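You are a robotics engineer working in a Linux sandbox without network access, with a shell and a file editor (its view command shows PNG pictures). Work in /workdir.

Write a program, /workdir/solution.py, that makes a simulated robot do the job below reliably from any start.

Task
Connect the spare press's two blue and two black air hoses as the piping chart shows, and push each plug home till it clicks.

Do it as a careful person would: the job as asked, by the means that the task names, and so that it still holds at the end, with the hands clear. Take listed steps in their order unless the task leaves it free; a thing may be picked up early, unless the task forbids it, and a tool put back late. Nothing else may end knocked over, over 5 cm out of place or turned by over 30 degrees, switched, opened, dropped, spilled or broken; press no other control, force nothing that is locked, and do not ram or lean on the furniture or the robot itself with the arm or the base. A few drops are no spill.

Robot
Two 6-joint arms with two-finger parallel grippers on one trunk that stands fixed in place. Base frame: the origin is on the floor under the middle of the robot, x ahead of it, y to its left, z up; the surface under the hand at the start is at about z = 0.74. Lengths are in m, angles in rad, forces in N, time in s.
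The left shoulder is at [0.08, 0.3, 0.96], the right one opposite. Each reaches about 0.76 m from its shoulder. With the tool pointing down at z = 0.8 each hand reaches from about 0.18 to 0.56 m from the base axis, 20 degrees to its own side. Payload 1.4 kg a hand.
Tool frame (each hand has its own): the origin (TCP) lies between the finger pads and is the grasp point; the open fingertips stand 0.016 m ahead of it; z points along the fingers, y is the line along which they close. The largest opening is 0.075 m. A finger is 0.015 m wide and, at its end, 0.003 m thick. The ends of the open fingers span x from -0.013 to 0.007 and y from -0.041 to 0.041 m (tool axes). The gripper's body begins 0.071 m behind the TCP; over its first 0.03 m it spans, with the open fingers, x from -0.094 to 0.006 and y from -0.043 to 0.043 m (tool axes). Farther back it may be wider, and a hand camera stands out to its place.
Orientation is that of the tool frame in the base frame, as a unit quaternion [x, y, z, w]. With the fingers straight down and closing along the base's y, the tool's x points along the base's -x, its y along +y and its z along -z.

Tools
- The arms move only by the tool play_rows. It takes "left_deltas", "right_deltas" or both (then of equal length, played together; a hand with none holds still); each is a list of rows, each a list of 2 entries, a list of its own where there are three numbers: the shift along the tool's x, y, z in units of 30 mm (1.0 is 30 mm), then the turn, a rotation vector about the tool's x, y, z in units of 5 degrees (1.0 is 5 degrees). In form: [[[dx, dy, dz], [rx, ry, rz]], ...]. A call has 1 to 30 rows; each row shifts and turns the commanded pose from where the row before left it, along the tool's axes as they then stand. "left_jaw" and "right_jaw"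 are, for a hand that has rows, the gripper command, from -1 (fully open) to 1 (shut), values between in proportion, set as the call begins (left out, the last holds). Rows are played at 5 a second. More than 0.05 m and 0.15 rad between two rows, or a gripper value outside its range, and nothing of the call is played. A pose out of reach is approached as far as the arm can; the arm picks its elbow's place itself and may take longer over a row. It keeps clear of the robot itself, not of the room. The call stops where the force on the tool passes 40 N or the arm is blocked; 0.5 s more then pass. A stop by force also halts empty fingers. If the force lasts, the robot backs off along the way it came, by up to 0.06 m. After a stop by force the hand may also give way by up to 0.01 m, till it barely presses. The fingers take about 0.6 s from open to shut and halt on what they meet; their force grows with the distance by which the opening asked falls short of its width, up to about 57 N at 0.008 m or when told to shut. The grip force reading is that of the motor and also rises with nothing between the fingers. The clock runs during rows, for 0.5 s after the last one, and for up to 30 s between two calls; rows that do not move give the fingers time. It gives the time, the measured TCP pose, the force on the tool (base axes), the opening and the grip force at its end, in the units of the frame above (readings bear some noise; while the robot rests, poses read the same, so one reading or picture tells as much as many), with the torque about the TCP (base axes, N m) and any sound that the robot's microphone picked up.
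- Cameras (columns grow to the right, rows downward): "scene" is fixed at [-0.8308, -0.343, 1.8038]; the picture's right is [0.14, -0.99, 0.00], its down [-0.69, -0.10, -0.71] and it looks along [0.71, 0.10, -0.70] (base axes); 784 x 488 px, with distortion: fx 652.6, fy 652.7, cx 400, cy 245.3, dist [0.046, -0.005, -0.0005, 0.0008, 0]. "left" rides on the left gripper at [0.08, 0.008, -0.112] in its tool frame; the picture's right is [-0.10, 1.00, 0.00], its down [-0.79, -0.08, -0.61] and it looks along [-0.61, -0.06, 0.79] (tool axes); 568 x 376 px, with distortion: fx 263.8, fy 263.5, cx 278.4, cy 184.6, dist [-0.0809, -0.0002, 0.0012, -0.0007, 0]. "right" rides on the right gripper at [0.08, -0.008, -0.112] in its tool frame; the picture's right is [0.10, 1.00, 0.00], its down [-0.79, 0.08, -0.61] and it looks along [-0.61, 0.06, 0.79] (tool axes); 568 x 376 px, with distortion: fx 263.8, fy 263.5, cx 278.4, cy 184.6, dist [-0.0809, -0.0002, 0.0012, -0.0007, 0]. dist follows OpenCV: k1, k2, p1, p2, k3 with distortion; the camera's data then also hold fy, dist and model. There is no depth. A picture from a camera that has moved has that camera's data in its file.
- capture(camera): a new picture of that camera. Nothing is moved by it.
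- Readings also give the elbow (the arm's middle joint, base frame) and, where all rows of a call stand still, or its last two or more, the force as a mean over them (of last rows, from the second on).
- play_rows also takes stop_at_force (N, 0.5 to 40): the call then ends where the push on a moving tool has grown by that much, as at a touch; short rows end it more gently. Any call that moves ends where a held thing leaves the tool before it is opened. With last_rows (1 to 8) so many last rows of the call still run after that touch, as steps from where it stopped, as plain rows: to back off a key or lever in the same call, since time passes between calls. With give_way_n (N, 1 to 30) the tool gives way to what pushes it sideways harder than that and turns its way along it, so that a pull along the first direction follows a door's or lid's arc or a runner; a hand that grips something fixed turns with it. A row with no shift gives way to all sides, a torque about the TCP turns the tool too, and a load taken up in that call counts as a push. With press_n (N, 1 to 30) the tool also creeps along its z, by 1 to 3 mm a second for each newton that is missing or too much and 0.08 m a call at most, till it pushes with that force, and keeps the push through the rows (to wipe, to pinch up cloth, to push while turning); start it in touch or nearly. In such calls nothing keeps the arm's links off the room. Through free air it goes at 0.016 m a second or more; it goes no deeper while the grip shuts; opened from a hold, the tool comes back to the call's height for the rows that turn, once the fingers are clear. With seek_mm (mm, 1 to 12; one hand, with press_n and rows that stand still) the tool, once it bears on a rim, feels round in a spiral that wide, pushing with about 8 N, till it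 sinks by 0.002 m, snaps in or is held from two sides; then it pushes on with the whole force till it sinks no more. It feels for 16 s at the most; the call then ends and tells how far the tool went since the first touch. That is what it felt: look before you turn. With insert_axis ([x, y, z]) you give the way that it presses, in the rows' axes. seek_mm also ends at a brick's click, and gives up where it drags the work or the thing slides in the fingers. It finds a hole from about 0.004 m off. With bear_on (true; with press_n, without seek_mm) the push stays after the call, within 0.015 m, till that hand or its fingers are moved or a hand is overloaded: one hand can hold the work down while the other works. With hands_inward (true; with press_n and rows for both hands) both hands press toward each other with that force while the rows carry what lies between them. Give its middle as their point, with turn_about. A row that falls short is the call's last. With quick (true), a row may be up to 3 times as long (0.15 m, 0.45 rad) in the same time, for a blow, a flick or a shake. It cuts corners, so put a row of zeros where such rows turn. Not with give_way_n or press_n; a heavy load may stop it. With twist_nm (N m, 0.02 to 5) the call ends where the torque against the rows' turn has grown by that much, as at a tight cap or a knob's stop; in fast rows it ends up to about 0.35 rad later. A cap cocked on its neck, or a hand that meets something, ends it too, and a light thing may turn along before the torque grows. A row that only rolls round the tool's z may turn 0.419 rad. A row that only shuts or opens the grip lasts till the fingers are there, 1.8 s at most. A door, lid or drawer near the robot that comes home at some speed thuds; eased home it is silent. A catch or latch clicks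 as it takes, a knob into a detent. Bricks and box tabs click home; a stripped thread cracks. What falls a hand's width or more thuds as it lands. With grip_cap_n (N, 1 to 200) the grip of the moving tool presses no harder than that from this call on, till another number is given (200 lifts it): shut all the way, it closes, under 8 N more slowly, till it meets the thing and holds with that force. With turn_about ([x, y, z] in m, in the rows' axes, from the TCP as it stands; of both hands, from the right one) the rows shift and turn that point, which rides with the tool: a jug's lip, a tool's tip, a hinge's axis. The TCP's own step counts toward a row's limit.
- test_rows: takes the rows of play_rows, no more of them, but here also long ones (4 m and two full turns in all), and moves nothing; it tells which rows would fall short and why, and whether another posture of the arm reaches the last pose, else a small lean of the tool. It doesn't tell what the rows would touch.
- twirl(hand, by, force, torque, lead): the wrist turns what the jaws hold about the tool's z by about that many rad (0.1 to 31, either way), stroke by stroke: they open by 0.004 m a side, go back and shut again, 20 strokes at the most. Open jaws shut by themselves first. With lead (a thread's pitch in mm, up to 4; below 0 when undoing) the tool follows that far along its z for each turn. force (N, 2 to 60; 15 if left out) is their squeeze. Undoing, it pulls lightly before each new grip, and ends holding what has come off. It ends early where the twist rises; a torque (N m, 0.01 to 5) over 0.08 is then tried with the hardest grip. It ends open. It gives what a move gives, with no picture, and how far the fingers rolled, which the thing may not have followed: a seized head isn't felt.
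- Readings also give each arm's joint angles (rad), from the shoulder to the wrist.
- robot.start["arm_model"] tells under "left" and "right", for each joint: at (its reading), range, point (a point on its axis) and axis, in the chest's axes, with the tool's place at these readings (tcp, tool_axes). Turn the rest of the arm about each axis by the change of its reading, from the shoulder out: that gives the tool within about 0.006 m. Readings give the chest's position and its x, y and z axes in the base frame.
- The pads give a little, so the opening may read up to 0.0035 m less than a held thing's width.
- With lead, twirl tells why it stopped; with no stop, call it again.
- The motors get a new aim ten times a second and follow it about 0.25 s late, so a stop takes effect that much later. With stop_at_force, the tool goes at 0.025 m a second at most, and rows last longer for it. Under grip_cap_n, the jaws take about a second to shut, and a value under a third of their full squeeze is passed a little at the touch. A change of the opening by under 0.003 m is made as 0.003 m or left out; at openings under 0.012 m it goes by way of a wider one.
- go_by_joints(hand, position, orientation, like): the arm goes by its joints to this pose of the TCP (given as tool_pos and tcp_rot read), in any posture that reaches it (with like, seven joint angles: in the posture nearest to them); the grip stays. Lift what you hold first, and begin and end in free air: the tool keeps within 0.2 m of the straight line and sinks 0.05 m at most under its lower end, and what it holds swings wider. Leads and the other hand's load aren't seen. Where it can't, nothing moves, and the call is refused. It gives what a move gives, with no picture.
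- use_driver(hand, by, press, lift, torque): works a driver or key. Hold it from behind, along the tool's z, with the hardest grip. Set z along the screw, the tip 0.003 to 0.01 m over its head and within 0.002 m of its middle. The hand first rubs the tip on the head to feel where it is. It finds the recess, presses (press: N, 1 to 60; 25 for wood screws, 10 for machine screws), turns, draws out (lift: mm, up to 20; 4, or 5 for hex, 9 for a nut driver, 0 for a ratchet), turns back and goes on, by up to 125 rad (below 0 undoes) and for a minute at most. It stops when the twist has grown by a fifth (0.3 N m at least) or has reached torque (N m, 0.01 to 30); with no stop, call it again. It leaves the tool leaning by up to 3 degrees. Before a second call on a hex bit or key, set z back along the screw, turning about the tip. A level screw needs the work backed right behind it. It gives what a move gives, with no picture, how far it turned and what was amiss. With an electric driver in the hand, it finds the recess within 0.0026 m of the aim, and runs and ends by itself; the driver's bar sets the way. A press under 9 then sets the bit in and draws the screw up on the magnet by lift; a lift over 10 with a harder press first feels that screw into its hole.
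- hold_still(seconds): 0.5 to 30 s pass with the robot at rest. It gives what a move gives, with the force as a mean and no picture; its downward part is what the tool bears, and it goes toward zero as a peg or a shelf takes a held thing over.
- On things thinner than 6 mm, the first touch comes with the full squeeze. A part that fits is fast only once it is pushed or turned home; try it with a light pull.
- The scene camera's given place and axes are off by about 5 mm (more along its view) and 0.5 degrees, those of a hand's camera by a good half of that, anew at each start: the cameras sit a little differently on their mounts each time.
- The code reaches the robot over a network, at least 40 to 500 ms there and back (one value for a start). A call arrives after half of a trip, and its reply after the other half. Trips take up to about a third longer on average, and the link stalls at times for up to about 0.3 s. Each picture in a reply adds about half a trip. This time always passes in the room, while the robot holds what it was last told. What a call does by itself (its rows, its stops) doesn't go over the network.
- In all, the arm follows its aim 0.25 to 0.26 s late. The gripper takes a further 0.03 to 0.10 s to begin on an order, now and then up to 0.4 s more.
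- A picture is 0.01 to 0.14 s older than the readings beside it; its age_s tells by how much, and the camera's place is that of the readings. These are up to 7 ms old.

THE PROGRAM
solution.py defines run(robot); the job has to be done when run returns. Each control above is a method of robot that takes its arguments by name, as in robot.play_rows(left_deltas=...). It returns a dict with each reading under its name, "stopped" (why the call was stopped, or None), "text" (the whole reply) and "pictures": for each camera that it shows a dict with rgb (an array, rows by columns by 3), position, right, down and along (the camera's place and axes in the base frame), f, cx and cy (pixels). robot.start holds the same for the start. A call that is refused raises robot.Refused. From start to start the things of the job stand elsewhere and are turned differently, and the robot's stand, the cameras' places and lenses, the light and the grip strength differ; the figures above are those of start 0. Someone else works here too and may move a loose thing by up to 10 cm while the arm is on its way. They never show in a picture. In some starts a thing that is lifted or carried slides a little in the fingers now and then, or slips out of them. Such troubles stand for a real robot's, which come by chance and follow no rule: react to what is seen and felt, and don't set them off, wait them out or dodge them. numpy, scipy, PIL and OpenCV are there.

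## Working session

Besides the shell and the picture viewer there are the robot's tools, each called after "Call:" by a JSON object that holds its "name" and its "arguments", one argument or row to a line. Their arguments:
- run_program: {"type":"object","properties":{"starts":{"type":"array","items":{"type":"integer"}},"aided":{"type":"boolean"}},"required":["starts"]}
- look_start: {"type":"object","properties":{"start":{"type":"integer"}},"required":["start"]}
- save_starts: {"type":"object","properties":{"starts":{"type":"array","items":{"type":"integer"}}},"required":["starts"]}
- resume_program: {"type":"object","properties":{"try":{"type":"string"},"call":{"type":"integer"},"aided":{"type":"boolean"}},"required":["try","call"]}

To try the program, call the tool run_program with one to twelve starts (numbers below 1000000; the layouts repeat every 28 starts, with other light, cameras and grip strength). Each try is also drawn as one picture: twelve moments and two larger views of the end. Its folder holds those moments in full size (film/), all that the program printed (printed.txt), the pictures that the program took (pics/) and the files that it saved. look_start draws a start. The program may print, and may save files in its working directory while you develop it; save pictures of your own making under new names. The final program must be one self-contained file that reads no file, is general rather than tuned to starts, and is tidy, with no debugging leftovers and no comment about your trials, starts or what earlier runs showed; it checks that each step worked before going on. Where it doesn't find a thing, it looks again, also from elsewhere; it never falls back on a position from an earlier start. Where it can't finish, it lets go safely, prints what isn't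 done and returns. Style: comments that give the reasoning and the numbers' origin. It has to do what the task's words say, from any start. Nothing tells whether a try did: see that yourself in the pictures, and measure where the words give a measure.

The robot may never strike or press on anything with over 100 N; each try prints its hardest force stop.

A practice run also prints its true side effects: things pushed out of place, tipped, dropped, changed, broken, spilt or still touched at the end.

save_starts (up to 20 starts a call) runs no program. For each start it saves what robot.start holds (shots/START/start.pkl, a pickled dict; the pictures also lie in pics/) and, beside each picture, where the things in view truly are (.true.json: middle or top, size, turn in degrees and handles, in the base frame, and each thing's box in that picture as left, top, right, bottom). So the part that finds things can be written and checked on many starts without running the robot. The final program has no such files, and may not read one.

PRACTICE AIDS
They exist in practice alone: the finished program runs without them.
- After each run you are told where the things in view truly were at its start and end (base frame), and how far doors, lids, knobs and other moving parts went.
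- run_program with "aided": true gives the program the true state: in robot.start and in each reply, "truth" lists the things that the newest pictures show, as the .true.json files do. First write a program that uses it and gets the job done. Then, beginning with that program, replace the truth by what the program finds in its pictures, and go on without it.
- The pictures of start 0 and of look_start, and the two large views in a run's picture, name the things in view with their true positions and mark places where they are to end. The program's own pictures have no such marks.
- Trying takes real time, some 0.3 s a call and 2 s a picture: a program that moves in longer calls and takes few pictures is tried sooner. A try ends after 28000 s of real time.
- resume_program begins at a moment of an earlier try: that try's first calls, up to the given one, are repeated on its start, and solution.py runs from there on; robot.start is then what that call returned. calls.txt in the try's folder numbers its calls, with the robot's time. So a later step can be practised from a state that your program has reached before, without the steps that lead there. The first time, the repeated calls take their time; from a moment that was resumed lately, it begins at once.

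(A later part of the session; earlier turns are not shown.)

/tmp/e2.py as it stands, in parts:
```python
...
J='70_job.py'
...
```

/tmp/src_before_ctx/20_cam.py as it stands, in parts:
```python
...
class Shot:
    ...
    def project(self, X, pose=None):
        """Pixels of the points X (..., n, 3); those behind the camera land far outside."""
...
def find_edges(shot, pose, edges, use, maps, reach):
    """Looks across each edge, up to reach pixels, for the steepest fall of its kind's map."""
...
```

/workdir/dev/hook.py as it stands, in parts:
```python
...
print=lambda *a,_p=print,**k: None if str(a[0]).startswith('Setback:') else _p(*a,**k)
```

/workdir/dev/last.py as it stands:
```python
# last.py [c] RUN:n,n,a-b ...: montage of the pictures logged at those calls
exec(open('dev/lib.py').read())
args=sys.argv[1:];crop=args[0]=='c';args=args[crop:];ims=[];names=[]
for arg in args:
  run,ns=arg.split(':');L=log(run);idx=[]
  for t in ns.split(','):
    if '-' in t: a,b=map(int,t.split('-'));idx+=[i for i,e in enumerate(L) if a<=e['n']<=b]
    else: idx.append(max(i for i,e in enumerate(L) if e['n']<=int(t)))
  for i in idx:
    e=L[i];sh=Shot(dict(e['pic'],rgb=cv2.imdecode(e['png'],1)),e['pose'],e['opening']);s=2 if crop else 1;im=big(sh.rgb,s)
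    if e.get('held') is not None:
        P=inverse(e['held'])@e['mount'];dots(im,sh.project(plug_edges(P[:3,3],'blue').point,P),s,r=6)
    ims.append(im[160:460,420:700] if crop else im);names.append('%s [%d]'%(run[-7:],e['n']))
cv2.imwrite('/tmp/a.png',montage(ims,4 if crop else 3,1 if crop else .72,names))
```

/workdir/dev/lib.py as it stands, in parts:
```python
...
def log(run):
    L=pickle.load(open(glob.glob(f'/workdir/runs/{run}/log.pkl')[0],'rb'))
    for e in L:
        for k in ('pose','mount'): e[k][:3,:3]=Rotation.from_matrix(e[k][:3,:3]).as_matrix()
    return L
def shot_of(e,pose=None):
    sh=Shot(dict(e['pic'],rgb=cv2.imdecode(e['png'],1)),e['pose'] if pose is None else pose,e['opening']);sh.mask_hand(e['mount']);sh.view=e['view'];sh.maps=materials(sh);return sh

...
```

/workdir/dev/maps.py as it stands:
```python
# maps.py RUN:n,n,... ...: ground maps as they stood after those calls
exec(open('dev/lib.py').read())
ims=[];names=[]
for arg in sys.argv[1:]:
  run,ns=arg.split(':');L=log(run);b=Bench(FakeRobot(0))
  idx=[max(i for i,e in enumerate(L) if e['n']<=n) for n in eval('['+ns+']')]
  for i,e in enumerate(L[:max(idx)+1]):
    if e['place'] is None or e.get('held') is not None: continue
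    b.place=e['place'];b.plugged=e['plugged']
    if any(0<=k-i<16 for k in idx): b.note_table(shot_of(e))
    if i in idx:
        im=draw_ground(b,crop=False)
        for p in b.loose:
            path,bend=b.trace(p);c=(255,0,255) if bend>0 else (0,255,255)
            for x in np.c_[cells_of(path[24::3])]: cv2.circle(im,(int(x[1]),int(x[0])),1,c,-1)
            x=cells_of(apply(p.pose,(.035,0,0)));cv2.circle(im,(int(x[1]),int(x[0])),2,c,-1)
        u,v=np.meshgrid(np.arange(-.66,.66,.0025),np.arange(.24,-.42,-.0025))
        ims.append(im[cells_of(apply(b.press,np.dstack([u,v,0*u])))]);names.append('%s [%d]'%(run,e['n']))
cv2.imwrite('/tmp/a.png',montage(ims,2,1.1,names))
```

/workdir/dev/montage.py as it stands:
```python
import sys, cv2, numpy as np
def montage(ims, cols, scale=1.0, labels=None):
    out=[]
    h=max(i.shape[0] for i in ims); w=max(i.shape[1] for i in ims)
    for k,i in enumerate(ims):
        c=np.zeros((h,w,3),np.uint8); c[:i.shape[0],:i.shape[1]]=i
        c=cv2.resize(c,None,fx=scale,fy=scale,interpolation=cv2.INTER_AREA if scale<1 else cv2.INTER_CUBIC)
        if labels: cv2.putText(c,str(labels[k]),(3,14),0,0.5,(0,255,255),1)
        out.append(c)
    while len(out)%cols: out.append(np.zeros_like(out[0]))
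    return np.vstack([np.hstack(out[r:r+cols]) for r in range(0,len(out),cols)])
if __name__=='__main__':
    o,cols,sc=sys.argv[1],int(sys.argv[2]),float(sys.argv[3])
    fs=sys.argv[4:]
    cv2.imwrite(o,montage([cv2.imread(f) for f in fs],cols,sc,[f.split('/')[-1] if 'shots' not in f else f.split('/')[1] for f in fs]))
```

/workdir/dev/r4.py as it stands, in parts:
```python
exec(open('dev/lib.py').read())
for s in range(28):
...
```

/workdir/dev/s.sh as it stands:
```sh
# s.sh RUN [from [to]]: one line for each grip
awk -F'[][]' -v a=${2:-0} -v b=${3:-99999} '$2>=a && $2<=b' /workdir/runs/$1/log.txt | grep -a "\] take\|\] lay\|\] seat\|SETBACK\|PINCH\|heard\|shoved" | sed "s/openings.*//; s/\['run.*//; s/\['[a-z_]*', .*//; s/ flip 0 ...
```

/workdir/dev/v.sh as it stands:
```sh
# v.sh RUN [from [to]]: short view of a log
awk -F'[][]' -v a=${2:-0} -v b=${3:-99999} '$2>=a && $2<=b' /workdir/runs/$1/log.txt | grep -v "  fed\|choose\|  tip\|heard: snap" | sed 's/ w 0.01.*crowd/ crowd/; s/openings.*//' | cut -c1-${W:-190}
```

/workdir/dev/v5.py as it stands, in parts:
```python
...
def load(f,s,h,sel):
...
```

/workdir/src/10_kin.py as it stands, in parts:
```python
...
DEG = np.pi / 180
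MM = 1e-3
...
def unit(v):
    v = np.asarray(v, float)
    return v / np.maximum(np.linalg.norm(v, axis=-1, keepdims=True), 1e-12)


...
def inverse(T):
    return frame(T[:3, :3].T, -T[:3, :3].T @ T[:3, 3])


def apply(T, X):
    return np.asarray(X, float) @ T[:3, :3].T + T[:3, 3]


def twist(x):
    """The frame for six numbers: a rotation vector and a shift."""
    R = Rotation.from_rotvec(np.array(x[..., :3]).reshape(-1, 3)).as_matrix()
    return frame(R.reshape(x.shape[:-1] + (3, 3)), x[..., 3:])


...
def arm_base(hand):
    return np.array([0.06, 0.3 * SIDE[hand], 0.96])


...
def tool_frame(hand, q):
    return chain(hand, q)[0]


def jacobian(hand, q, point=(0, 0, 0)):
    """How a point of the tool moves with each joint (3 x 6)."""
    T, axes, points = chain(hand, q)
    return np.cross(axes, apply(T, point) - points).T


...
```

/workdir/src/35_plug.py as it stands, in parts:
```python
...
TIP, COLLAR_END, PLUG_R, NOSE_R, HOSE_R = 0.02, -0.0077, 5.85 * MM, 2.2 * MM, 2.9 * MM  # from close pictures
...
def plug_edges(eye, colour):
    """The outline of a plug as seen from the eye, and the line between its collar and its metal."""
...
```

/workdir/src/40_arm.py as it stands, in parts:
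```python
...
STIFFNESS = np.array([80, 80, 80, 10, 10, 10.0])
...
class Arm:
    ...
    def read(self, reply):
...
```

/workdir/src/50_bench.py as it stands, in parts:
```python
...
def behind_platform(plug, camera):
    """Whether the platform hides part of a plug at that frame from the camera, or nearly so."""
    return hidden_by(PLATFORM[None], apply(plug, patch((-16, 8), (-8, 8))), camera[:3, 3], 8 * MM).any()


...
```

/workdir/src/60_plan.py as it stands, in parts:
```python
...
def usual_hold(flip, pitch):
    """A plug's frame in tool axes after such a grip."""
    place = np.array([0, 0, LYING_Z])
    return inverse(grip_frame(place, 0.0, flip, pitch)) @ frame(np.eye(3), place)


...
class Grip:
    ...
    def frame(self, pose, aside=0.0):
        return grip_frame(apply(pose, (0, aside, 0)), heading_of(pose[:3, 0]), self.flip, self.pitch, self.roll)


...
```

```bash
cd /workdir && cat > dev/slide_data.py <<'E'
exec(open('dev/lib.py').read())
out=[]
for run in sorted(glob.glob('runs/04[78]_start*')):
    run=run[5:];L=log(run);txt=open(f'runs/{run}/log.txt',errors='ignore').read().split('\n')
    takes=[(int(l[1:l.index(']')]),l.split()[2]) for l in txt if '] take' in l]
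    i=0
    while i<len(L):
        if L[i].get('held') is None: i+=1;continue
        j=i
        while j<len(L) and L[j].get('held') is not None: j+=1
        G=L[i:j];i=j
        if len(G)<3: continue
        col=[c for n,c in takes if n<=G[0]['n']][-1];held=G[1]['held'];keep=[]
        if behind_platform(G[0]['tool']@held,G[0]['tool']@G[0]['mount']): continue
        for e in G[:4]:
            if behind_platform(e['tool']@held,e['tool']@e['mount']): continue
            sh=shot_of(e)
            keep.append(dict(n=e['n'],pic=e['pic'],png=e['png'],pose=e['pose'],opening=e['opening'],mount=e['mount'],view=None))
        out.append(dict(run=run,colour=col,held=held,looks=keep))
pickle.dump(out,open('/tmp/slide.pkl','wb'));print(len(out),sum(len(g['looks'])-1 for g in out))
E
python3 dev/slide_data.py
cat > dev/slide_test.py <<'E'
exec(open('dev/lib.py').read())
D=pickle.load(open('/tmp/slide.pkl','rb'));rng=np.random.default_rng(0)
def resid(sh,col,P,reach=6):
    ed=plug_edges(P[:3,3],col);use=np.ones(len(ed.point),bool)
    f,n,s=find_edges(sh,P,ed,use,sh.maps,reach)
    return ((f-sh.project(ed.point,P))*n).sum(1),s,ed
rows=[]
for g in D:
    col=g['colour'];S=[shot_of(e) for e in g['looks']];m=g['looks'][0]['mount']
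    P0=inverse(g['held'])@m;r0,s0,ed=resid(S[0],col,P0,3)
    for sh,e in zip(S[1:],g['looks'][1:]):
        for k,d in enumerate([(0,0,0),(0,2,0),(0,-2,0),(0,0,2),(0,0,-2),(8,0,0),(-8,0,0),(0,4,0),(0,-4,0)]):
            h=g['held']@frame(np.eye(3),(-.012,0,0))@twist(np.array([0,d[0]*DEG,0,d[1]*MM,0,d[2]*MM]))@frame(np.eye(3),(.012,0,0))
            r,s,_=resid(sh,col,inverse(h)@m,6)
            rows.append((col=='blue',k,r-r0,s,s0,g['run'],e['n']))
pickle.dump(rows,open('/tmp/rows.pkl','wb'))
print(list(zip(ed.kind,ed.point[:,0].round(3))))
E
python3 dev/slide_test.py | sed 's/np.str_//g; s/np.float64//g; s/ edge//g' | tr -d "()'" | cut -c1-900
```

```text
120 348
[blue, -0.027, blue, -0.025, blue, -0.015, blue, -0.014, blue, -0.012, blue, -0.011, blue, -0.009, metal, -0.003, metal, -0.0, metal, 0.002, metal, 0.005, metal, 0.008, metal, 0.017, metal, 0.018, metal, 0.019, blue, -0.021, blue, -0.02, blue, -0.019, blue, -0.018, blue, -0.027, blue, -0.025, blue, -0.015, blue, -0.014, blue, -0.012, blue, -0.011, blue, -0.009, metal, -0.003, metal, -0.0, metal, 0.002, metal, 0.005, metal, 0.008, metal, 0.017, metal, 0.018, metal, 0.019, blue, -0.021, blue, -0.02, blue, -0.019, blue, -0.018, blue, -0.008, blue, -0.008, blue, -0.008, blue, -0.008, blue, -0.008, blue, -0.008, blue, -0.008, metal, 0.019, metal, 0.019, metal, 0.019, metal, 0.019]
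```

```bash
cd /workdir && cat > dev/slide_t2.py <<'E'
import pickle,numpy as np
np.set_printoptions(precision=2,suppress=True,linewidth=200)
R=pickle.load(open('/tmp/rows.pkl','rb'))
names=['none','x+2','x-2','z+2','z-2','p+8','p-8','x+4','x-4']
for blue in (True,False):
    print('blue' if blue else 'black','  boundary | coneL | coneR | tip  (1%,10%,50%,90%,99%)')
    for k in range(9):
        X=np.array([r[2] for r in R if r[0]==blue and r[1]==k])
        b=np.median(X[:,38:45],1);l=X[:,15:19].mean(1);r=X[:,34:38].mean(1);t=np.median(X[:,45:49],1)
        both=np.where(l*r>0,np.sign(l)*np.minimum(abs(l),abs(r)),0)
        q=lambda a:np.percentile(a,[1,10,50,90,99]).round(1)
        print('%5s'%names[k],q(b),q(both),q(t),len(X))
E
python3 dev/slide_t2.py
```

```text
blue   boundary | coneL | coneR | tip  (1%,10%,50%,90%,99%)
 none [-1.8 -0.6 -0.1  0.2  0.3] [-0.2  0.   0.   0.2  0.6] [-6.3 -4.7  0.9  3.6  5.6] 169
  x+2 [-4.6 -3.1 -2.5 -1.9 -1.4] [0.5 1.2 1.5 1.6 2.1] [-6.4 -4.5  0.8  3.6  6.4] 169
  x-2 [-1.6  1.5  2.1  2.6  3. ] [-1.8 -1.6 -1.   0.   0. ] [-4.3 -3.1  1.   4.2  5.7] 169
  z+2 [-3.8 -3.2 -2.8 -2.3 -1.9] [0.2 0.7 1.1 1.6 2. ] [-6.3 -3.4  0.9  3.7  6.5] 169
  z-2 [-3.7  1.6  2.3  2.8  3. ] [-1.4 -1.1 -0.8  0.   0. ] [-4.5 -2.8  0.8  4.1  6. ] 169
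  p+8 [-2.1 -0.6 -0.   0.3  0.5] [0.  0.2 0.5 1.1 1.7] [-3.9 -0.7  1.6  4.7  6.2] 169
  p-8 [-1.1 -0.4  0.1  0.4  0.7] [-0.6 -0.4 -0.2  0.   0.3] [-5.7 -3.5  0.1  3.5  6. ] 169
  x+4 [-6.5 -5.6 -4.8 -3.8 -3.1] [1.9 2.3 2.7 3.  3.3] [-5.8 -2.8  0.4  3.8  6.5] 169
  x-4 [-3.6 -1.8  4.2  5.   5.6] [-2.9 -2.6 -1.8  0.   0. ] [-2.9 -1.4  0.4  4.2  5.6] 169
black   boundary | coneL | coneR | tip  (1%,10%,50%,90%,99%)
 none [-0.9 -0.5 -0.   0.4  3.6] [-0.4 -0.2  0.   0.1  0.6] [-6.4 -4.6  0.9  4.4  6.3] 179
  x+2 [-3.4 -3.  -2.4  0.5  4.2] [0.  0.9 1.3 1.6 2.4] [-6.2 -3.3  0.9  3.9  6.3] 179
  x-2 [0.9 1.4 2.4 3.  3.3] [-2.  -1.7 -1.3 -0.1  0.3] [-4.8 -3.2  0.6  4.3  5.8] 179
  z+2 [-4.  -3.4 -2.6  0.7  3.9] [0.1 0.5 1.  1.6 2.2] [-6.  -2.8  0.8  3.9  6.1] 179
  z-2 [1.3 1.9 2.5 2.9 3.7] [-1.7 -1.3 -0.9  0.   0.1] [-4.7 -3.2  0.6  4.1  6.2] 179
  p+8 [-0.9 -0.5 -0.1  0.6  3.6] [0.  0.  0.5 0.9 1.4] [-3.2 -1.1  1.4  4.7  6.1] 179
  p-8 [-0.8 -0.5  0.3  0.8  3.6] [-1.  -0.6 -0.3  0.   1.4] [-5.3 -3.8  0.1  3.6  6.1] 179
  x+4 [-6.1 -5.7 -4.7  0.6  3.9] [0.  1.6 2.6 3.  3.5] [-4.8 -3.1  0.6  3.8  6.3] 179
  x-4 [1.9 2.9 4.7 5.6 6. ] [-3.2 -2.8 -2.2 -0.2  0.1] [-3.5 -1.8  0.3  4.1  6. ] 179
```

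```bash
cd /workdir && python3 dev/last.py c 048_start14:1615-1630,1289-1318 && echo ok; awk -F'[][]' '($2>=1614 && $2<=1630)||($2>=1288 && $2<=1318)' runs/048_start14/log.txt | grep -av "choose\|scan" | cut -c1-200;  grep -ah " held \[" runs/048_start*/log.txt | sed 's/.*held \[ *//' | awk '{printf "%d ",$1}'
```

```text
ok
[1288] take blue (494,-100,-112) right flip 0 pitch 12 roll 0 crowd 0.24
[1302]   touch True [-0.3 -1.7  5.7]
[1318]  held [-5.5 -0.2 11.3] tilt -0.8 true (1, 0.785) w 0.0123 bias [-1.4 -0.1  1.3] faces [ 15. -15.] crowd 0.18
[1318] seat RIGHT A
[1614] take blue (478,-284,-171) right flip 0 pitch 12 roll 0 crowd 0.17
[1626]   touch True [-0.3 -1.8  4.8]
[1630]  held [-4.3 -0.1 11.3] tilt -1.4 true (0, 0.785) w 0.0123 bias [-1.7 -0.1  1.5] faces [ 15. -15.] crowd 0.09
[1630] seat RIGHT A
-12 -9 -8 -8 -9 7 -9 -8 -6 -10 -7 -8 -8 -6 -6 -5 -5 -3 6 -9 -10 -7 -7 -3 -5 -9 -8 -4 5 -4 -7 -6 -9 1 -8 -7 -5 -10 -7 -8 -7 -10 -4 -10 -10 -5 -5 -8 -10 -5 -9 -4 -11 -5 -11 -11 -10 -6 -9 -11 -7 -7 -6 -8 -12 -11 2 -8 -6 -10 -11 -12 -11 -5 -10 -7 -7 5 -9 -8 -8 -4 -5 -10 -10 -10 -7 -7 -10 -10 -7 -7 4 2 -6 -8 -7 6 -8 -8 -4 
```

View /tmp/a.png

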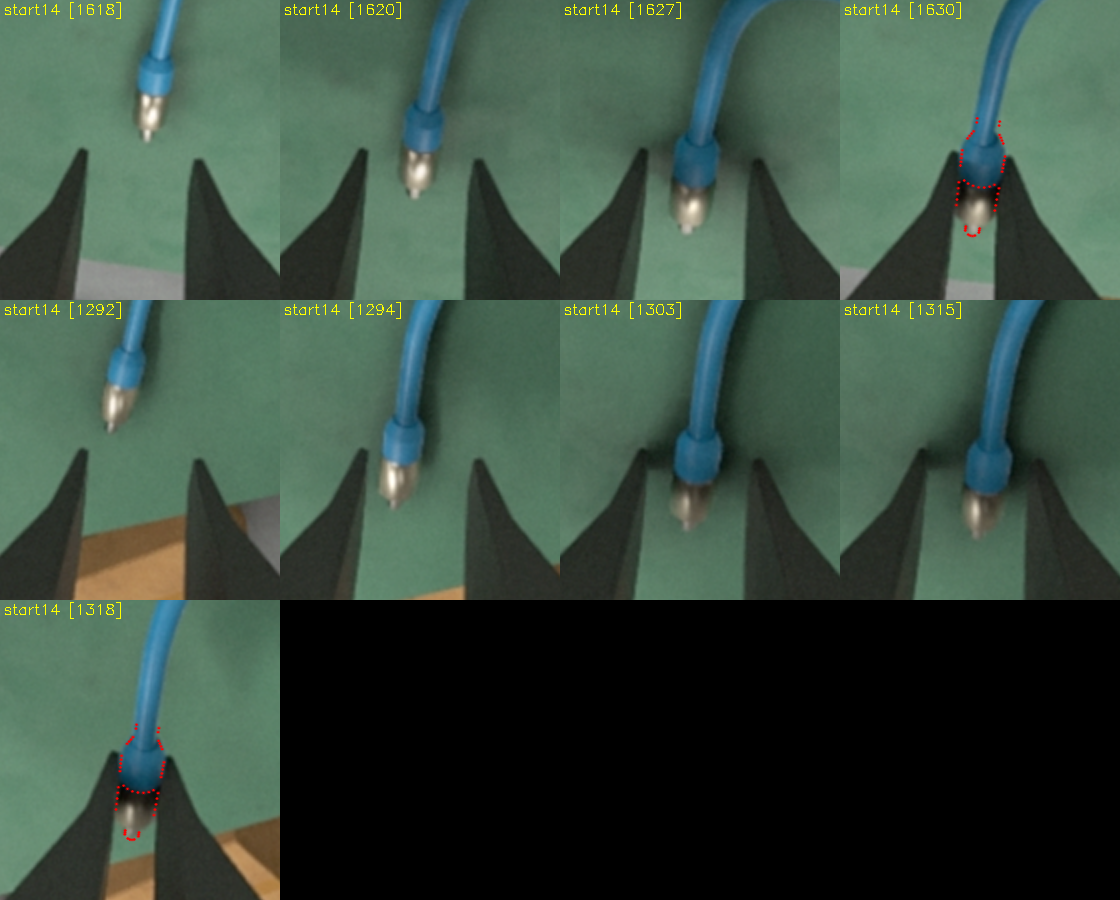

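```bash
cd /workdir && ls runs/048_start12 runs/048_start12/pics | head -14; grep -al "still touched" runs/*/*.txt | head; python3 dev/last.py 048_start12:792,800,905,917-930 && echo ok; sh dev/s.sh 048_start12
```

```text
runs/048_start12:
calls.txt
film
film.png
log.pkl
log.txt
moves.pkl
pics
printed.txt
solution.py

runs/048_start12/pics:
000_left.json
000_left.png
ok

[61] shoved RIGHT A 0.03 F 20.7731
[88] shoved RIGHT A 0.0225 F 20.3099
[96] take black (-328,-83,-20) right p12 c0.25 | lay (479,-79,-59) 
[144] take black (424,-65,-37) right p6 c0.00 | seat RIGHT B | snap
[200] take black (264,-87,-25) right p12 c0.02 | seat 4 | snap
[257] take black (-357,-2,-10) right p24 c0.34 | !! the fingers hold no plug, or more than one 
[297] take black (-357,-2,-10) right p18 c0.46 | seat LEFT B | snap
[376] take black (-264,-137,48) right p12 c0.56 | seat 3 | snap
[441] take blue (328,-364,-155) right p24 c0.13 | lay (-320,0,0) 
[522] take blue (-322,-13,20) right p12 c0.15 | seat LEFT A | snap
[612] take blue (-124,-151,-11) right p12 c0.00 | PINCH 0.06 | lay (-342,-255,75) low
[649] take blue (-265,-98,47) right p12 c0.00 | seat 1 | snap
[722] take blue (354,-255,-170) right p12 c0.08 | seat RIGHT A | snap
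[791] take blue (309,-230,-82) right p0 c0.14 | seat 2 | !! does not go into port 2  | lay (399,-159,-75) low
[873] take blue (355,-146,-86) right p12 c0.16 | seat 2 | snap
```

View /tmp/a.png

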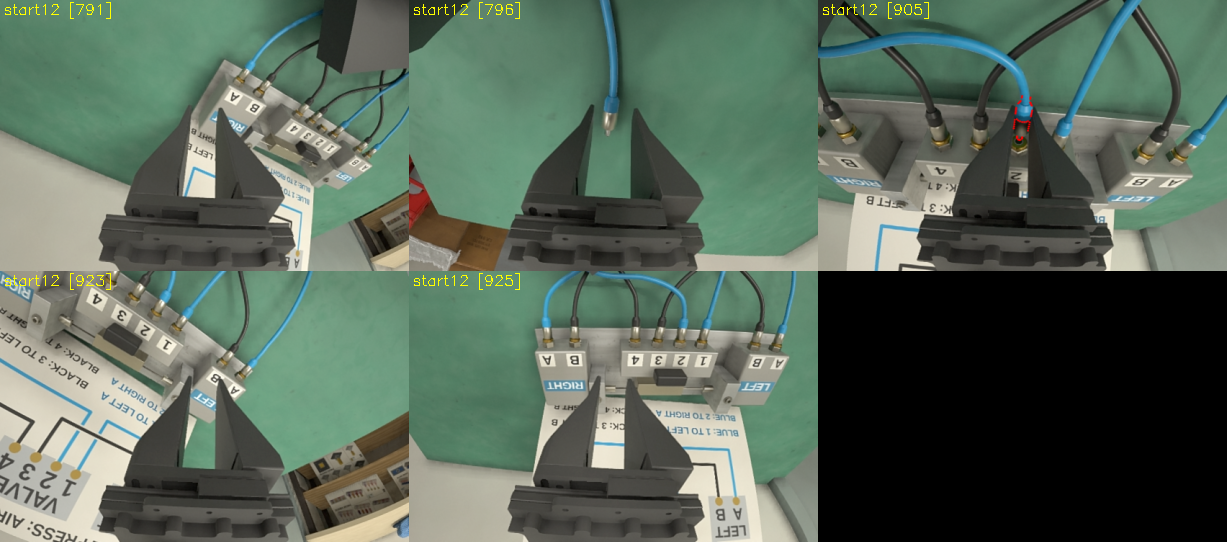

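```bash
cd /workdir && cat > /tmp/t.py <<'E'
exec(open('dev/lib.py').read())
for run in ['048_start12','048_start21','048_start14','048_start18','047_start20','047_start11','047_start14']:
    L=log(run);seen={}
    for e in L[-8:]:
        for t in e['truth'] or []:
            if 'air hose' in t['name']: seen[(t['name'][:5],tuple(np.round(t['centre'][:2],1)))]=t
    print(run)
    for t in seen.values(): print('  ',{k:v for k,v in t.items() if k not in('box','boxes')})
E
python3 /tmp/t.py | cut -c1-220; grep -n "PLATFORM =" -B2 -A1 src/*.py; sed -n '/^PORT_U\|^PLATE_U\|^PRESS_BOXES\|^HOSES/,+1p' src/30_press.py
```

```text
048_start12
   {'name': 'blue air hose', 'centre': [0.27, -0.233, 0.774], 'corners': [[0.228, -0.174, 0.757], [0.201, -0.205, 0.77], [0.302, -0.341, 0.785], [0.379, -0.24, 0.784]], 'top_z': 0.785}
   {'name': 'blue air hose', 'centre': [0.17, -0.422, 0.789], 'corners': [[0.254, -0.359, 0.787], [0.111, -0.421, 0.792], [0.162, -0.524, 0.785], [0.28, -0.369, 0.786]], 'top_z': 0.797}
   {'name': 'black air hose', 'centre': [0.248, -0.289, 0.772], 'corners': [[0.2, -0.238, 0.762], [0.188, -0.255, 0.755], [0.261, -0.394, 0.785], [0.354, -0.273, 0.785]], 'top_z': 0.785}
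   {'name': 'black air hose', 'centre': [0.145, -0.409, 0.772], 'corners': [[0.097, -0.354, 0.754], [0.077, -0.376, 0.756], [0.186, -0.492, 0.785], [0.239, -0.423, 0.785]], 'top_z': 0.785}
048_start21
   {'name': 'blue air hose', 'centre': [0.097, 0.479, 0.77], 'corners': [[0.06, 0.425, 0.747], [0.196, 0.483, 0.786], [0.112, 0.579, 0.786], [0.039, 0.444, 0.747]], 'top_z': 0.786}
   {'name': 'blue air hose', 'centre': [0.355, 0.301, 0.77], 'corners': [[0.263, 0.267, 0.75], [0.43, 0.313, 0.772], [0.429, 0.313, 0.78], [0.263, 0.267, 0.75]], 'top_z': 0.801}
   {'name': 'black air hose', 'centre': [0.228, 0.317, 0.773], 'corners': [[0.185, 0.257, 0.759], [0.319, 0.34, 0.785], [0.263, 0.405, 0.785], [0.163, 0.284, 0.756]], 'top_z': 0.785}
   {'name': 'black air hose', 'centre': [0.135, 0.443, 0.775], 'corners': [[0.091, 0.39, 0.762], [0.24, 0.432, 0.785], [0.138, 0.549, 0.785], [0.076, 0.407, 0.767]], 'top_z': 0.785}
048_start14
   {'name': 'blue air hose', 'centre': [0.305, -0.304, 0.767], 'corners': [[0.268, -0.249, 0.746], [0.245, -0.267, 0.744], [0.318, -0.399, 0.785], [0.405, -0.31, 0.785]], 'top_z': 0.785}
   {'name': 'blue air hose', 'centre': [0.195, -0.36, 0.766], 'corners': [[0.156, -0.301, 0.76], [0.155, -0.414, 0.756], [0.293, -0.425, 0.786], [0.211, -0.318, 0.777]], 'top_z': 0.787}
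   {'name': 'black air hose', 'centre': [0.27, -0.342, 0.779], 'corners': [[0.228, -0.286, 0.775], [0.213, -0.301, 0.77], [0.27, -0.449, 0.785], [0.377, -0.338, 0.785]], 'top_z': 0.785}
   {'name': 'black air hose', 'centre': [0.154, -0.447, 0.769], 'corners': [[0.116, -0.386, 0.748], [0.092, -0.41, 0.751], [0.184, -0.536, 0.784], [0.244, -0.475, 0.785]], 'top_z': 0.785}
048_start18
   {'name': 'blue air hose', 'centre': [0.306, -0.233, 0.766], 'corners': [[0.376, -0.169, 0.746], [0.213, -0.305, 0.745], [0.213, -0.305, 0.745], [0.383, -0.17, 0.746]], 'top_z': 0.811}
   {'name': 'blue air hose', 'centre': [0.16, -0.404, 0.804], 'corners': [[0.089, -0.486, 0.788], [0.101, -0.512, 0.787], [0.245, -0.383, 0.784], [0.188, -0.325, 0.811]], 'top_z': 0.84}
   {'name': 'black air hose', 'centre': [0.227, -0.295, 0.769], 'corners': [[0.33, -0.186, 0.76], [0.145, -0.344, 0.783], [0.221, -0.404, 0.784], [0.332, -0.198, 0.767]], 'top_z': 0.791}
   {'name': 'black air hose', 'centre': [0.166, -0.394, 0.804], 'corners': [[0.171, -0.35, 0.773], [0.119, -0.437, 0.798], [0.193, -0.43, 0.787], [0.248, -0.346, 0.749]], 'top_z': 0.862}
047_start20
   {'name': 'blue air hose', 'centre': [0.134, -0.434, 0.78], 'corners': [[0.089, -0.394, 0.766], [0.077, -0.412, 0.771], [0.133, -0.549, 0.785], [0.244, -0.391, 0.786]], 'top_z': 0.787}
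   {'name': 'blue air hose', 'centre': [0.264, -0.246, 0.774], 'corners': [[0.22, -0.198, 0.753], [0.266, -0.361, 0.787], [0.266, -0.361, 0.787], [0.294, -0.194, 0.769]], 'top_z': 0.79}
   {'name': 'black air hose', 'centre': [0.21, -0.311, 0.773], 'corners': [[0.16, -0.262, 0.763], [0.149, -0.281, 0.757], [0.227, -0.416, 0.785], [0.315, -0.291, 0.785]], 'top_z': 0.785}
   {'name': 'black air hose', 'centre': [0.116, -0.426, 0.772], 'corners': [[0.063, -0.368, 0.755], [0.052, -0.389, 0.768], [0.156, -0.516, 0.785], [0.206, -0.446, 0.785]], 'top_z': 0.785}
047_start11
   {'name': 'blue air hose', 'centre': [0.079, 0.478, 0.768], 'corners': [[0.039, 0.425, 0.744], [0.177, 0.476, 0.785], [0.101, 0.576, 0.785], [0.017, 0.444, 0.748]], 'top_z': 0.785}
   {'name': 'blue air hose', 'centre': [0.258, 0.197, 0.766], 'corners': [[0.198, 0.155, 0.749], [0.364, 0.15, 0.782], [0.319, 0.292, 0.785], [0.185, 0.195, 0.744]], 'top_z': 0.785}
   {'name': 'black air hose', 'centre': [0.116, 0.439, 0.772], 'corners': [[0.076, 0.388, 0.758], [0.219, 0.422, 0.785], [0.125, 0.544, 0.785], [0.056, 0.406, 0.761]], 'top_z': 0.785}
   {'name': 'black air hose', 'centre': [0.195, 0.316, 0.78], 'corners': [[0.137, 0.269, 0.783], [0.294, 0.325, 0.785], [0.241, 0.394, 0.785], [0.12, 0.29, 0.776]], 'top_z': 0.785}
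   {'name': 'blue air hose', 'centre': [0.207, 0.327, 0.783], 'corners': [[0.171, 0.278, 0.78], [0.318, 0.293, 0.786], [0.2, 0.447, 0.786], [0.155, 0.291, 0.772]], 'top_z': 0.789}
047_start14
   {'name': 'blue air hose', 'centre': [0.147, -0.634, 0.753], 'corners': [[0.087, -0.558, 0.747], [0.058, -0.599, 0.747], [0.199, -0.693, 0.749], [0.219, -0.668, 0.768]], 'top_z': 0.773}
   {'name': 'blue air hose', 'centre': [0.431, -0.124, 0.755], 'corners': [[0.385, -0.008, 0.747], [0.384, -0.178, 0.743], [0.421, -0.198, 0.751], [0.542, -0.083, 0.777]], 'top_z': 0.777}
   {'name': 'black air hose', 'centre': [0.202, -0.321, 0.773], 'corners': [[0.151, -0.273, 0.763], [0.14, -0.291, 0.756], [0.221, -0.425, 0.785], [0.307, -0.298, 0.785]], 'top_z': 0.785}
   {'name': 'black air hose', 'centre': [0.11, -0.442, 0.768], 'corners': [[0.058, -0.389, 0.743], [0.043, -0.414, 0.748], [0.153, -0.527, 0.785], [0.201, -0.455, 0.786]], 'top_z': 0.786}
src/10_kin.py-10-TABLE = 0.74
src/10_kin.py-11-UP = np.array([0.0, 0.0, 1.0])
src/10_kin.py:12:PLATFORM = np.array([(-0.08, -0.43, 0.8), (0.16, 0.43, 0.855)])  # the robot's own, seen in the pictures
src/10_kin.py-13-
PORT_U = {'LEFT A': -0.18, 'LEFT B': -0.14, '1': -0.051, '2': -0.017, '3': 0.017, '4': 0.051,
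          'RIGHT B': 0.14, 'RIGHT A': 0.18}
HOSES = (('black', 'LEFT B', '3'), ('black', 'RIGHT B', '4'), ('blue', 'LEFT A', '1'), ('blue', 'RIGHT A', '2'))
COLOUR_OF = {port: colour for colour, *ports in HOSES for port in ports}
PLATE_U, PLATE_V, PLATE_TOP, BLOCK_TOP, BEVEL = 0.2108, 0.0653, 0.01, 0.0653, (-0.0467, 0.063)
PORT_LABEL, NAME_LABEL = (0.0113, -0.043, -0.023), (0.1273, 0.1925, 0.0002, 0.0208)
PRESS_BOXES = np.array([[(-PLATE_U, -PLATE_V, 0), (PLATE_U, PLATE_V, PLATE_TOP)],
                        [(-0.0705, -0.047, 0), (0.0705, -0.007, BLOCK_TOP)],  # valve
```

```bash
cd /workdir && for r in "503 533" "586 610"; do set -- $r; awk -F'[][]' -v a=$1 -v b=$2 '$2>=a && $2<=b' runs/048_start14/log.txt | grep -av "choose\|scan" | sed 's/ press \[.*//; s/openings.*//; s/ w 0.01.*crowd/ crowd/' | cut -c1-200; echo; done;  awk -F'[][]' '$2>=480 && $2<=501' runs/048_start18/log.txt | sed 's/ press \[.*//; s/openings.*//; s/ w 0.01.*crowd/ crowd/' | cut -c1-200; awk -F'[][]' '$2>=812 && $2<=843' runs/048_start12/log.txt | sed 's/ press \[.*//; s/openings.*//; s/ w 0.01.*crowd/ crowd/' | cut -c1-200
```

```text
[511]  held [-6.4  0.  12.1] tilt -4.2 true (-4, 0.787) crowd 0.27
[511] seat 4
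[514]   tip [ 1.5  0.8 54.3] [0. 2.]   true [ 1.5 -1.2 55.6] dir [1. 2.]
[515]   tip [ 0.2 -2.3 26. ] [-0.  1.]   true [ 1.5 -1.2 55.6] dir [1. 2.]
[516]   tip [-0.  -9.5 -2.5] [ 0. -1.]   true [ 1.5 -1.2 55.6] dir [1. 2.]
[519]   tip [-0.1 -3.9  0.8] [-0.  0.]   true [ 1.5 -1.2 55.6] dir [1. 2.]
[522]   tip [-0.  -4.4  0. ] [-0. -0.]   true [ 1.5 -1.2 55.6] dir [1. 2.]
[527]   fed [ 1.1  3.5 -1.2]
[528]   tip [ 2.3  5.1 -0.7] [ 0. -0.]   true [ 1.5 -1.2 55.6] dir [1. 2.]
[529]   tip [ 3.6 10.3 -0.3] [0. 2.]   true [ 1.5 -1.2 55.6] dir [1. 2.]
[529]   tip [ 3.6 10.3 -0.3] [0. 2.]   true [ 1.5 -1.2 55.6] dir [1. 2.]
[530]   tip [ 4.1 11.7 -0.2] [1. 1.]   true [ 1.5 -1.2 55.6] dir [1. 2.]
[530]   pushes 4:5.1/-1 11:10.3/-0 15:11.7/-0
[533] SETBACK the plug does not go into port 4 ['run', 'work', 'step', 'bring', 'seat'] 

[589]  held [-5.6  0.  11.6] tilt -0.3 true (0, 0.786) crowd 0.00
[589] seat 4
[592]   tip [ 0.9 -3.  54.7] [0. 2.]   true [ 1.5 -4.  56.3] dir [2. 4.]
[593]   tip [ 0.9 -6.4 25.2] [-1.  0.]   true [ 1.5 -4.  56.3] dir [2. 4.]
[594]   tip [ -0.1 -13.7  -2.1] [-0. -1.]   true [ 1.5 -4.  56.3] dir [2. 4.]
[597]   tip [ 1.  -3.9  0.4] [-0.  0.]   true [ 1.5 -4.  56.3] dir [2. 4.]
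[600]   tip [ 0.1 -3.9 -0.3] [-0.  0.]   true [ 1.5 -4.  56.3] dir [2. 4.]
[605]   fed [ 1.2  3.  -0.9]
[606]   tip [ 2.8  5.  -0.8] [ 0. -0.]   true [ 1.5 -4.  56.3] dir [2. 4.]
[607]   tip [ 4.3  9.6 -0.1] [0. 2.]   true [ 1.5 -4.  56.3] dir [2. 4.]
[607]   tip [ 4.3  9.6 -0.1] [0. 2.]   true [ 1.5 -4.  56.3] dir [2. 4.]
[607]   pushes 4:5.0/-1 11:9.6/-0
[610] SETBACK the plug does not go into port 4 ['run', 'work', 'step', 'bring', 'seat'] 

[480]  held [-10.5   0.3  13.1] tilt -3.4 true (-4, 0.783) crowd 0.00
[480] seat 4
[483]   tip [ 2.8 -9.6 52. ] [-0.  0.]   true [  2.5 -11.9  55.6] dir [ 1. -1.]
[484]   tip [  2.  -10.   24.3] [0. 0.]   true [  2.5 -11.9  55.6] dir [ 1. -1.]
[485]   tip [  1.2 -15.2  -0.8] [ 0. -1.]   true [  2.5 -11.9  55.6] dir [ 1. -1.]
[488]   tip [ 0.9 -7.9 -0.7] [-0. -1.]   true [  2.5 -11.9  55.6] dir [ 1. -1.]
[491]   tip [-0.  -3.6 -0.4] [-0. -0.]   true [  2.5 -11.9  55.6] dir [ 1. -1.]
[495]   fed [0.2 2.1 0.1]
[496]   tip [1.1 4.5 0.4] [0. 0.]   true [  2.5 -11.9  55.6] dir [ 1. -1.]
[497]   tip [1.7 9.3 1.3] [0. 2.]   true [  2.5 -11.9  55.6] dir [ 1. -1.]
[497]   tip [1.7 9.3 1.3] [0. 2.]   true [  2.5 -11.9  55.6] dir [ 1. -1.]
[498]   tip [ 4.5 13.7  3. ] [2. 4.]   true [  2.5 -11.9  55.6] dir [ 1. -1.]
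[498]   pushes 4:4.5/0 11:9.3/1 15:21.3/3
[501] SETBACK the plug does not go into port 4 ['run', 'work', 'step', 'bring', 'seat'] 
[812]   tip [  4.6 -12.8  25.8] [-0.  0.]   true [  4.9 -14.2  27.9] dir [3. 3.]
[814]   tip [  4.  -12.    1.3] [-0.  0.]   true [  4.3 -13.4   3.9] dir [3. 3.]
[818]   tip [ 1.4 -5.2  0. ] [ 0. -0.]   true [ 1.  -5.8  2.6] dir [3. 2.]
[822]   tip [-0.3 -4.9 -0.4] [-0.  0.]   true [-0.4 -5.6  1.9] dir [3. 3.]
[826]   fed [-0.3  1.6  0.2]
[828]   tip [-0.4  0.8  0.3] [ 0. -1.]   true [-0.3  0.   1.2] dir [ 1. -2.]
[830]   tip [-0.3  4.8  1.2] [-0.  1.]   true [-1.2  3.6  0.5] dir [-1. -4.]
[831]   tip [-0.3  4.8  1.2] [-0.  1.]   true [-1.2  3.6  0.5] dir [-1. -4.]
[833]   tip [-0.2  5.5  2.3] [-0.  1.]   true [-1.7  4.9  0.5] dir [-3. -7.]
[835]   tip [-0.1  4.9  3.6] [-0.  0.]   true [-2.2  3.3  0.4] dir [ -4. -10.]
[837]   tip [-0.2  5.2  2.8] [-0.  0.]   true [-1.9  3.4  1.1] dir [-3. -8.]
[839]   tip [-0.2  4.9  4.3] [ 0. -1.]   true [-2.5  3.1  0.4] dir [ -5. -13.]
[839]   pushes 4:2.9/0 11:8.5/2 15:5.7/2 16:5.1/3 18:5.1/3 19:2.8/4B
[843] SETBACK the plug does not go into port 2 ['run', 'work', 'step', 'bring', 'seat'] 
```

```bash
cd /workdir && cat > /tmp/t.py <<'E'
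exec(open('dev/lib.py').read())
tip=apply(usual_hold(0,12*DEG),(TIP,0,0));rows=[]
for run in sorted(glob.glob('runs/048_start*')):
    M=pickle.load(open(run+'/moves.pkl','rb'));i=0
    while i<len(M):
        if M[i]['by']=='push' and M[i]['held']:
            j=i
            while j<len(M) and M[j]['by']=='push': j+=1
            G=M[i:j];i=j
            if len(G)<3 or len(G[1]['aims'])<5: continue
            h=G[0]['hand'];z=[apply(tool_frame(h,m['q1']),tip)[2] for m in G];J=jacobian(h,G[0]['q1'],tip)
            T=tool_frame(h,G[0]['q1']);r=np.linalg.norm((T[:3,3]-arm_base(h))[:2])
            way=unit(-T[:3,0]*[1,1,0]);rad=unit((T[:3,3]-arm_base(h))*[1,1,0])
            rows.append((r,way@rad,1e3*J[2]@G[0]['lag'].mean(0),1e3*(J/STIFFNESS@J.T)[2,2],1e3*(z[1]-z[0]),1e3*(z[2]-z[0])))
        else: i+=1
R=np.array(rows);R=R[np.argsort(R[:,0])]
for k in range(0,len(R),6): print(R[k:k+6].mean(0).round(2),R[k:k+6,4:].std(0).round(1))
X=np.c_[np.ones(len(R)),R[:,:3]];c=np.linalg.lstsq(X,R[:,5],rcond=None)[0];print(c,(X@c-R[:,5]).std(),R[:,5].std())
E
python3 /tmp/t.py
```

```text
[0.21 0.98 0.95 1.25 0.16 0.19] [0.3 0.3]
[0.23 0.94 0.6  1.3  0.54 0.91] [0.5 1. ]
[0.24 0.93 1.42 1.34 0.15 0.09] [0.2 0.2]
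[0.25 0.92 1.48 1.64 0.64 0.91] [0.7 0.7]
[0.27 0.83 1.53 1.61 0.12 0.14] [0.7 1. ]
[0.31 0.73 0.45 1.8  0.76 0.89] [1.  1.3]
[ 0.38  0.79  2.49  2.57  0.16 -0.49] [0.7 0.7]
[ 0.44  0.86  1.83  3.52 -0.1  -0.67] [0.5 1.1]
[ 0.49  0.95  2.8   4.52 -0.21 -1.13] [1.7 2.4]
[0.52 0.75 3.89 4.62 0.81 0.64] [0.2 0.3]
[ 2.3221 -3.008  -1.0158 -0.2083] 1.1685730533304082 1.2948366673454836
```

```bash
cd /workdir && python3 dev/last.py c 048_start8:316,345-363 048_start12:262-276 048_start14:43,170 048_start21:579,607 048_start24:1136 && echo ok; for x in "8 300 400" "21 520 640" "24 1089 1260"; do set -- $x; sh dev/s.sh 048_start$1 $2 $3; done
```

```text
ok

[313] take black (-448,-310,86) left p12 c0.04 | !! is not where it was 
[340] take black (-356,-249,143) left p6 c1.09 | !! the fingers hold no plug, or more than one 
[390] take black (-361,-245,137) left p12 c0.16

[530] take blue (379,-274,177) left p12 c0.48 | lay (-320,-40,15) 
[576] take blue (-87,-101,-66) left p12 c0.26 | !! is not where it was 
[603] take blue (-89,-100,-66) left p6 c0.30 | !! is not where it was 
[631] take blue (-218,-98,5) left p12 c0.00 | PINCH 0.06
 | snap
[1104] take blue (258,-421,174) right flip 1 p-10 c1.09 | !! the fingers hold no plug, or more than one 
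[1163] !! no plug can be taken 
[1181] !! no plug can be taken 
[1199] !! no plug can be taken 
[1217] !! no plug can be taken 
[1235] take black (-273,-163,60) right p24 c0.00
```

View /tmp/a.png

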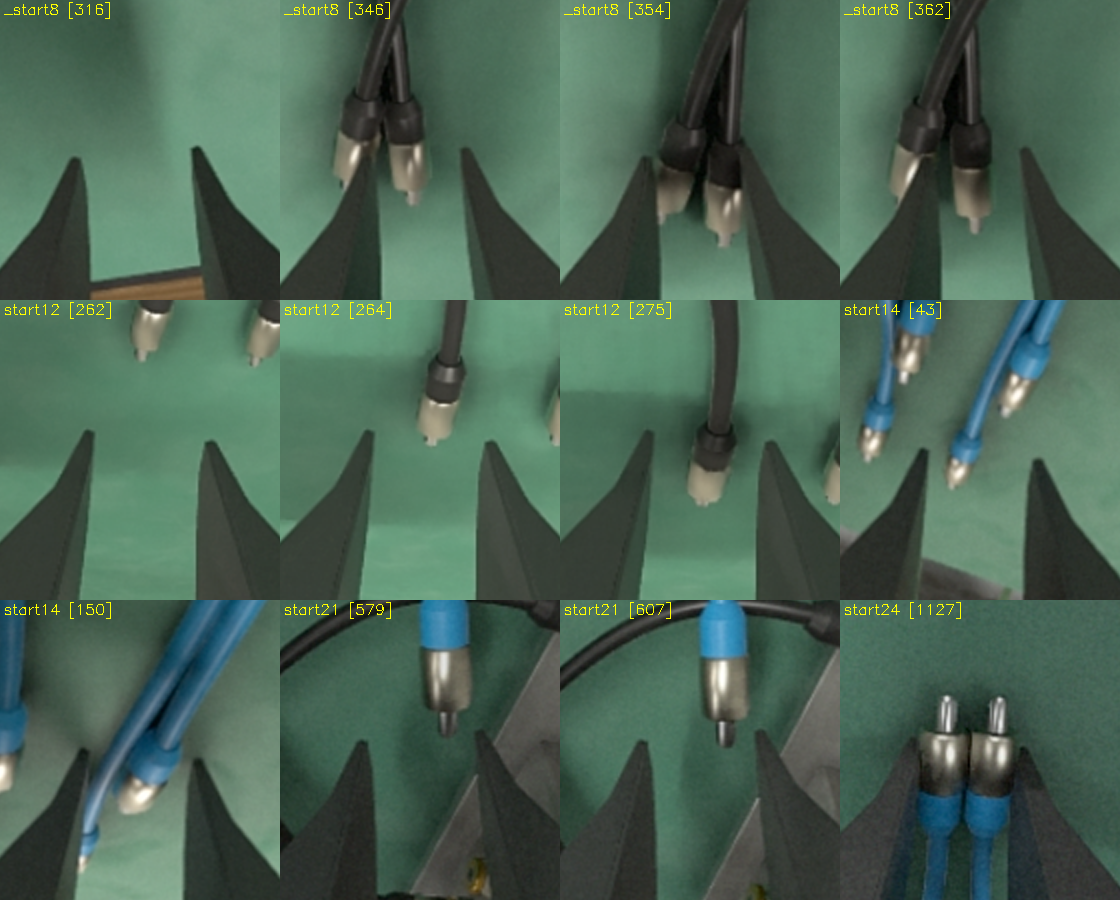

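```bash
cd /workdir && awk -F'[][]' '$2>=257 && $2<=297' runs/048_start12/log.txt | cut -c1-160; awk -F'[][]' '$2>=1089 && $2<=1420' runs/048_start24/log.txt | grep -a "scan\|take\|lay\|SETB\|PINCH\|choose" | cut -c1-150; python3 dev/maps.py 048_start24:1104,1163 048_start8:313,340
```

```text
[257] scan u(329,-364,-156)0.2 u(367,-345,-152)0.2 u(279,-225,167)0.7 u(331,-232,-179)1.0 a(-398,2,-8)0.5 a(-357,-2,-10)0.3
[257] choose LEFT B (True, None) of 2 bend 1
[257] take black (-357,-2,-10) right flip 0 pitch 24 roll 0 crowd 0.34
[276] SETBACK the fingers hold no plug, or more than one ['run', 'work', 'step', 'bring', 'take'] openings [0.0198, 0.0]
[297] scan u(272,-222,156)0.2 u(330,-235,167)0.5 u(329,-365,-158)0.1 u(366,-345,-152)0.2 a(-357,-2,-10)0.5 a(-400,3,-6)0.5
[297] choose LEFT B (True, None) of 2 bend 1
[297] take black (-357,-2,-10) right flip 0 pitch 18 roll 0 crowd 0.46
[1104] scan u(-192,-58,103)2.1 u(258,-421,174)1.1 a(-271,-164,58)0.0
[1104] choose RIGHT A (True, None) of 2 bend 1
[1104] take blue (258,-421,174) right flip 1 pitch -10 roll 0 crowd 1.09
[1138] SETBACK the fingers hold no plug, or more than one ['run', 'work', 'step', 'bring', 'take'] openings [0.0202, 0.0252]
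[1163] scan a(-276,-161,58)0.0
[1163] SETBACK no plug can be taken ['run', 'work', 'step', 'bring', 'choose'] openings [0.0202, 0.0202]
[1181] scan a(-273,-163,60)0.0
[1181] SETBACK no plug can be taken ['run', 'work', 'step', 'bring', 'choose'] openings [0.0202, 0.0202]
[1199] scan a(-272,-164,60)0.0
[1199] SETBACK no plug can be taken ['run', 'work', 'step', 'bring', 'choose'] openings [0.0202, 0.0202]
[1217] scan a(-273,-163,60)0.0
[1217] SETBACK no plug can be taken ['run', 'work', 'step', 'bring', 'choose'] openings [0.0202, 0.0202]
[1235] scan a(-273,-163,60)0.0
[1235] choose 3 (True, 'LEFT B') of 1 bend -1
[1235] take black (-273,-163,60) right flip 0 pitch 24 roll 0 crowd 0.00
[1341] scan u(249,-422,-174)1.1 u(263,-420,178)1.2
[1341] choose RIGHT A (True, None) of 2 bend -1
[1341] take blue (268,-361,172) right flip 1 pitch 12 roll 0 crowd 0.01
[1341]   PINCH 0.06
[1353] lay (291,-190,59) (True,)
[1378] scan u(245,-174,71)0.2 u(234,-152,66)1.2
[1378] choose RIGHT A (True, None) of 2 bend -1
[1378] take blue (234,-152,66) right flip 0 pitch 12 roll 0 crowd 1.24
[1407] SETBACK the plug sits badly in the fingers ['work', 'step', 'bring', 'seat', 'line_up'] openings [0.0202, 0.0123]
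[1408] lay (239,-159,59) (False,)
```

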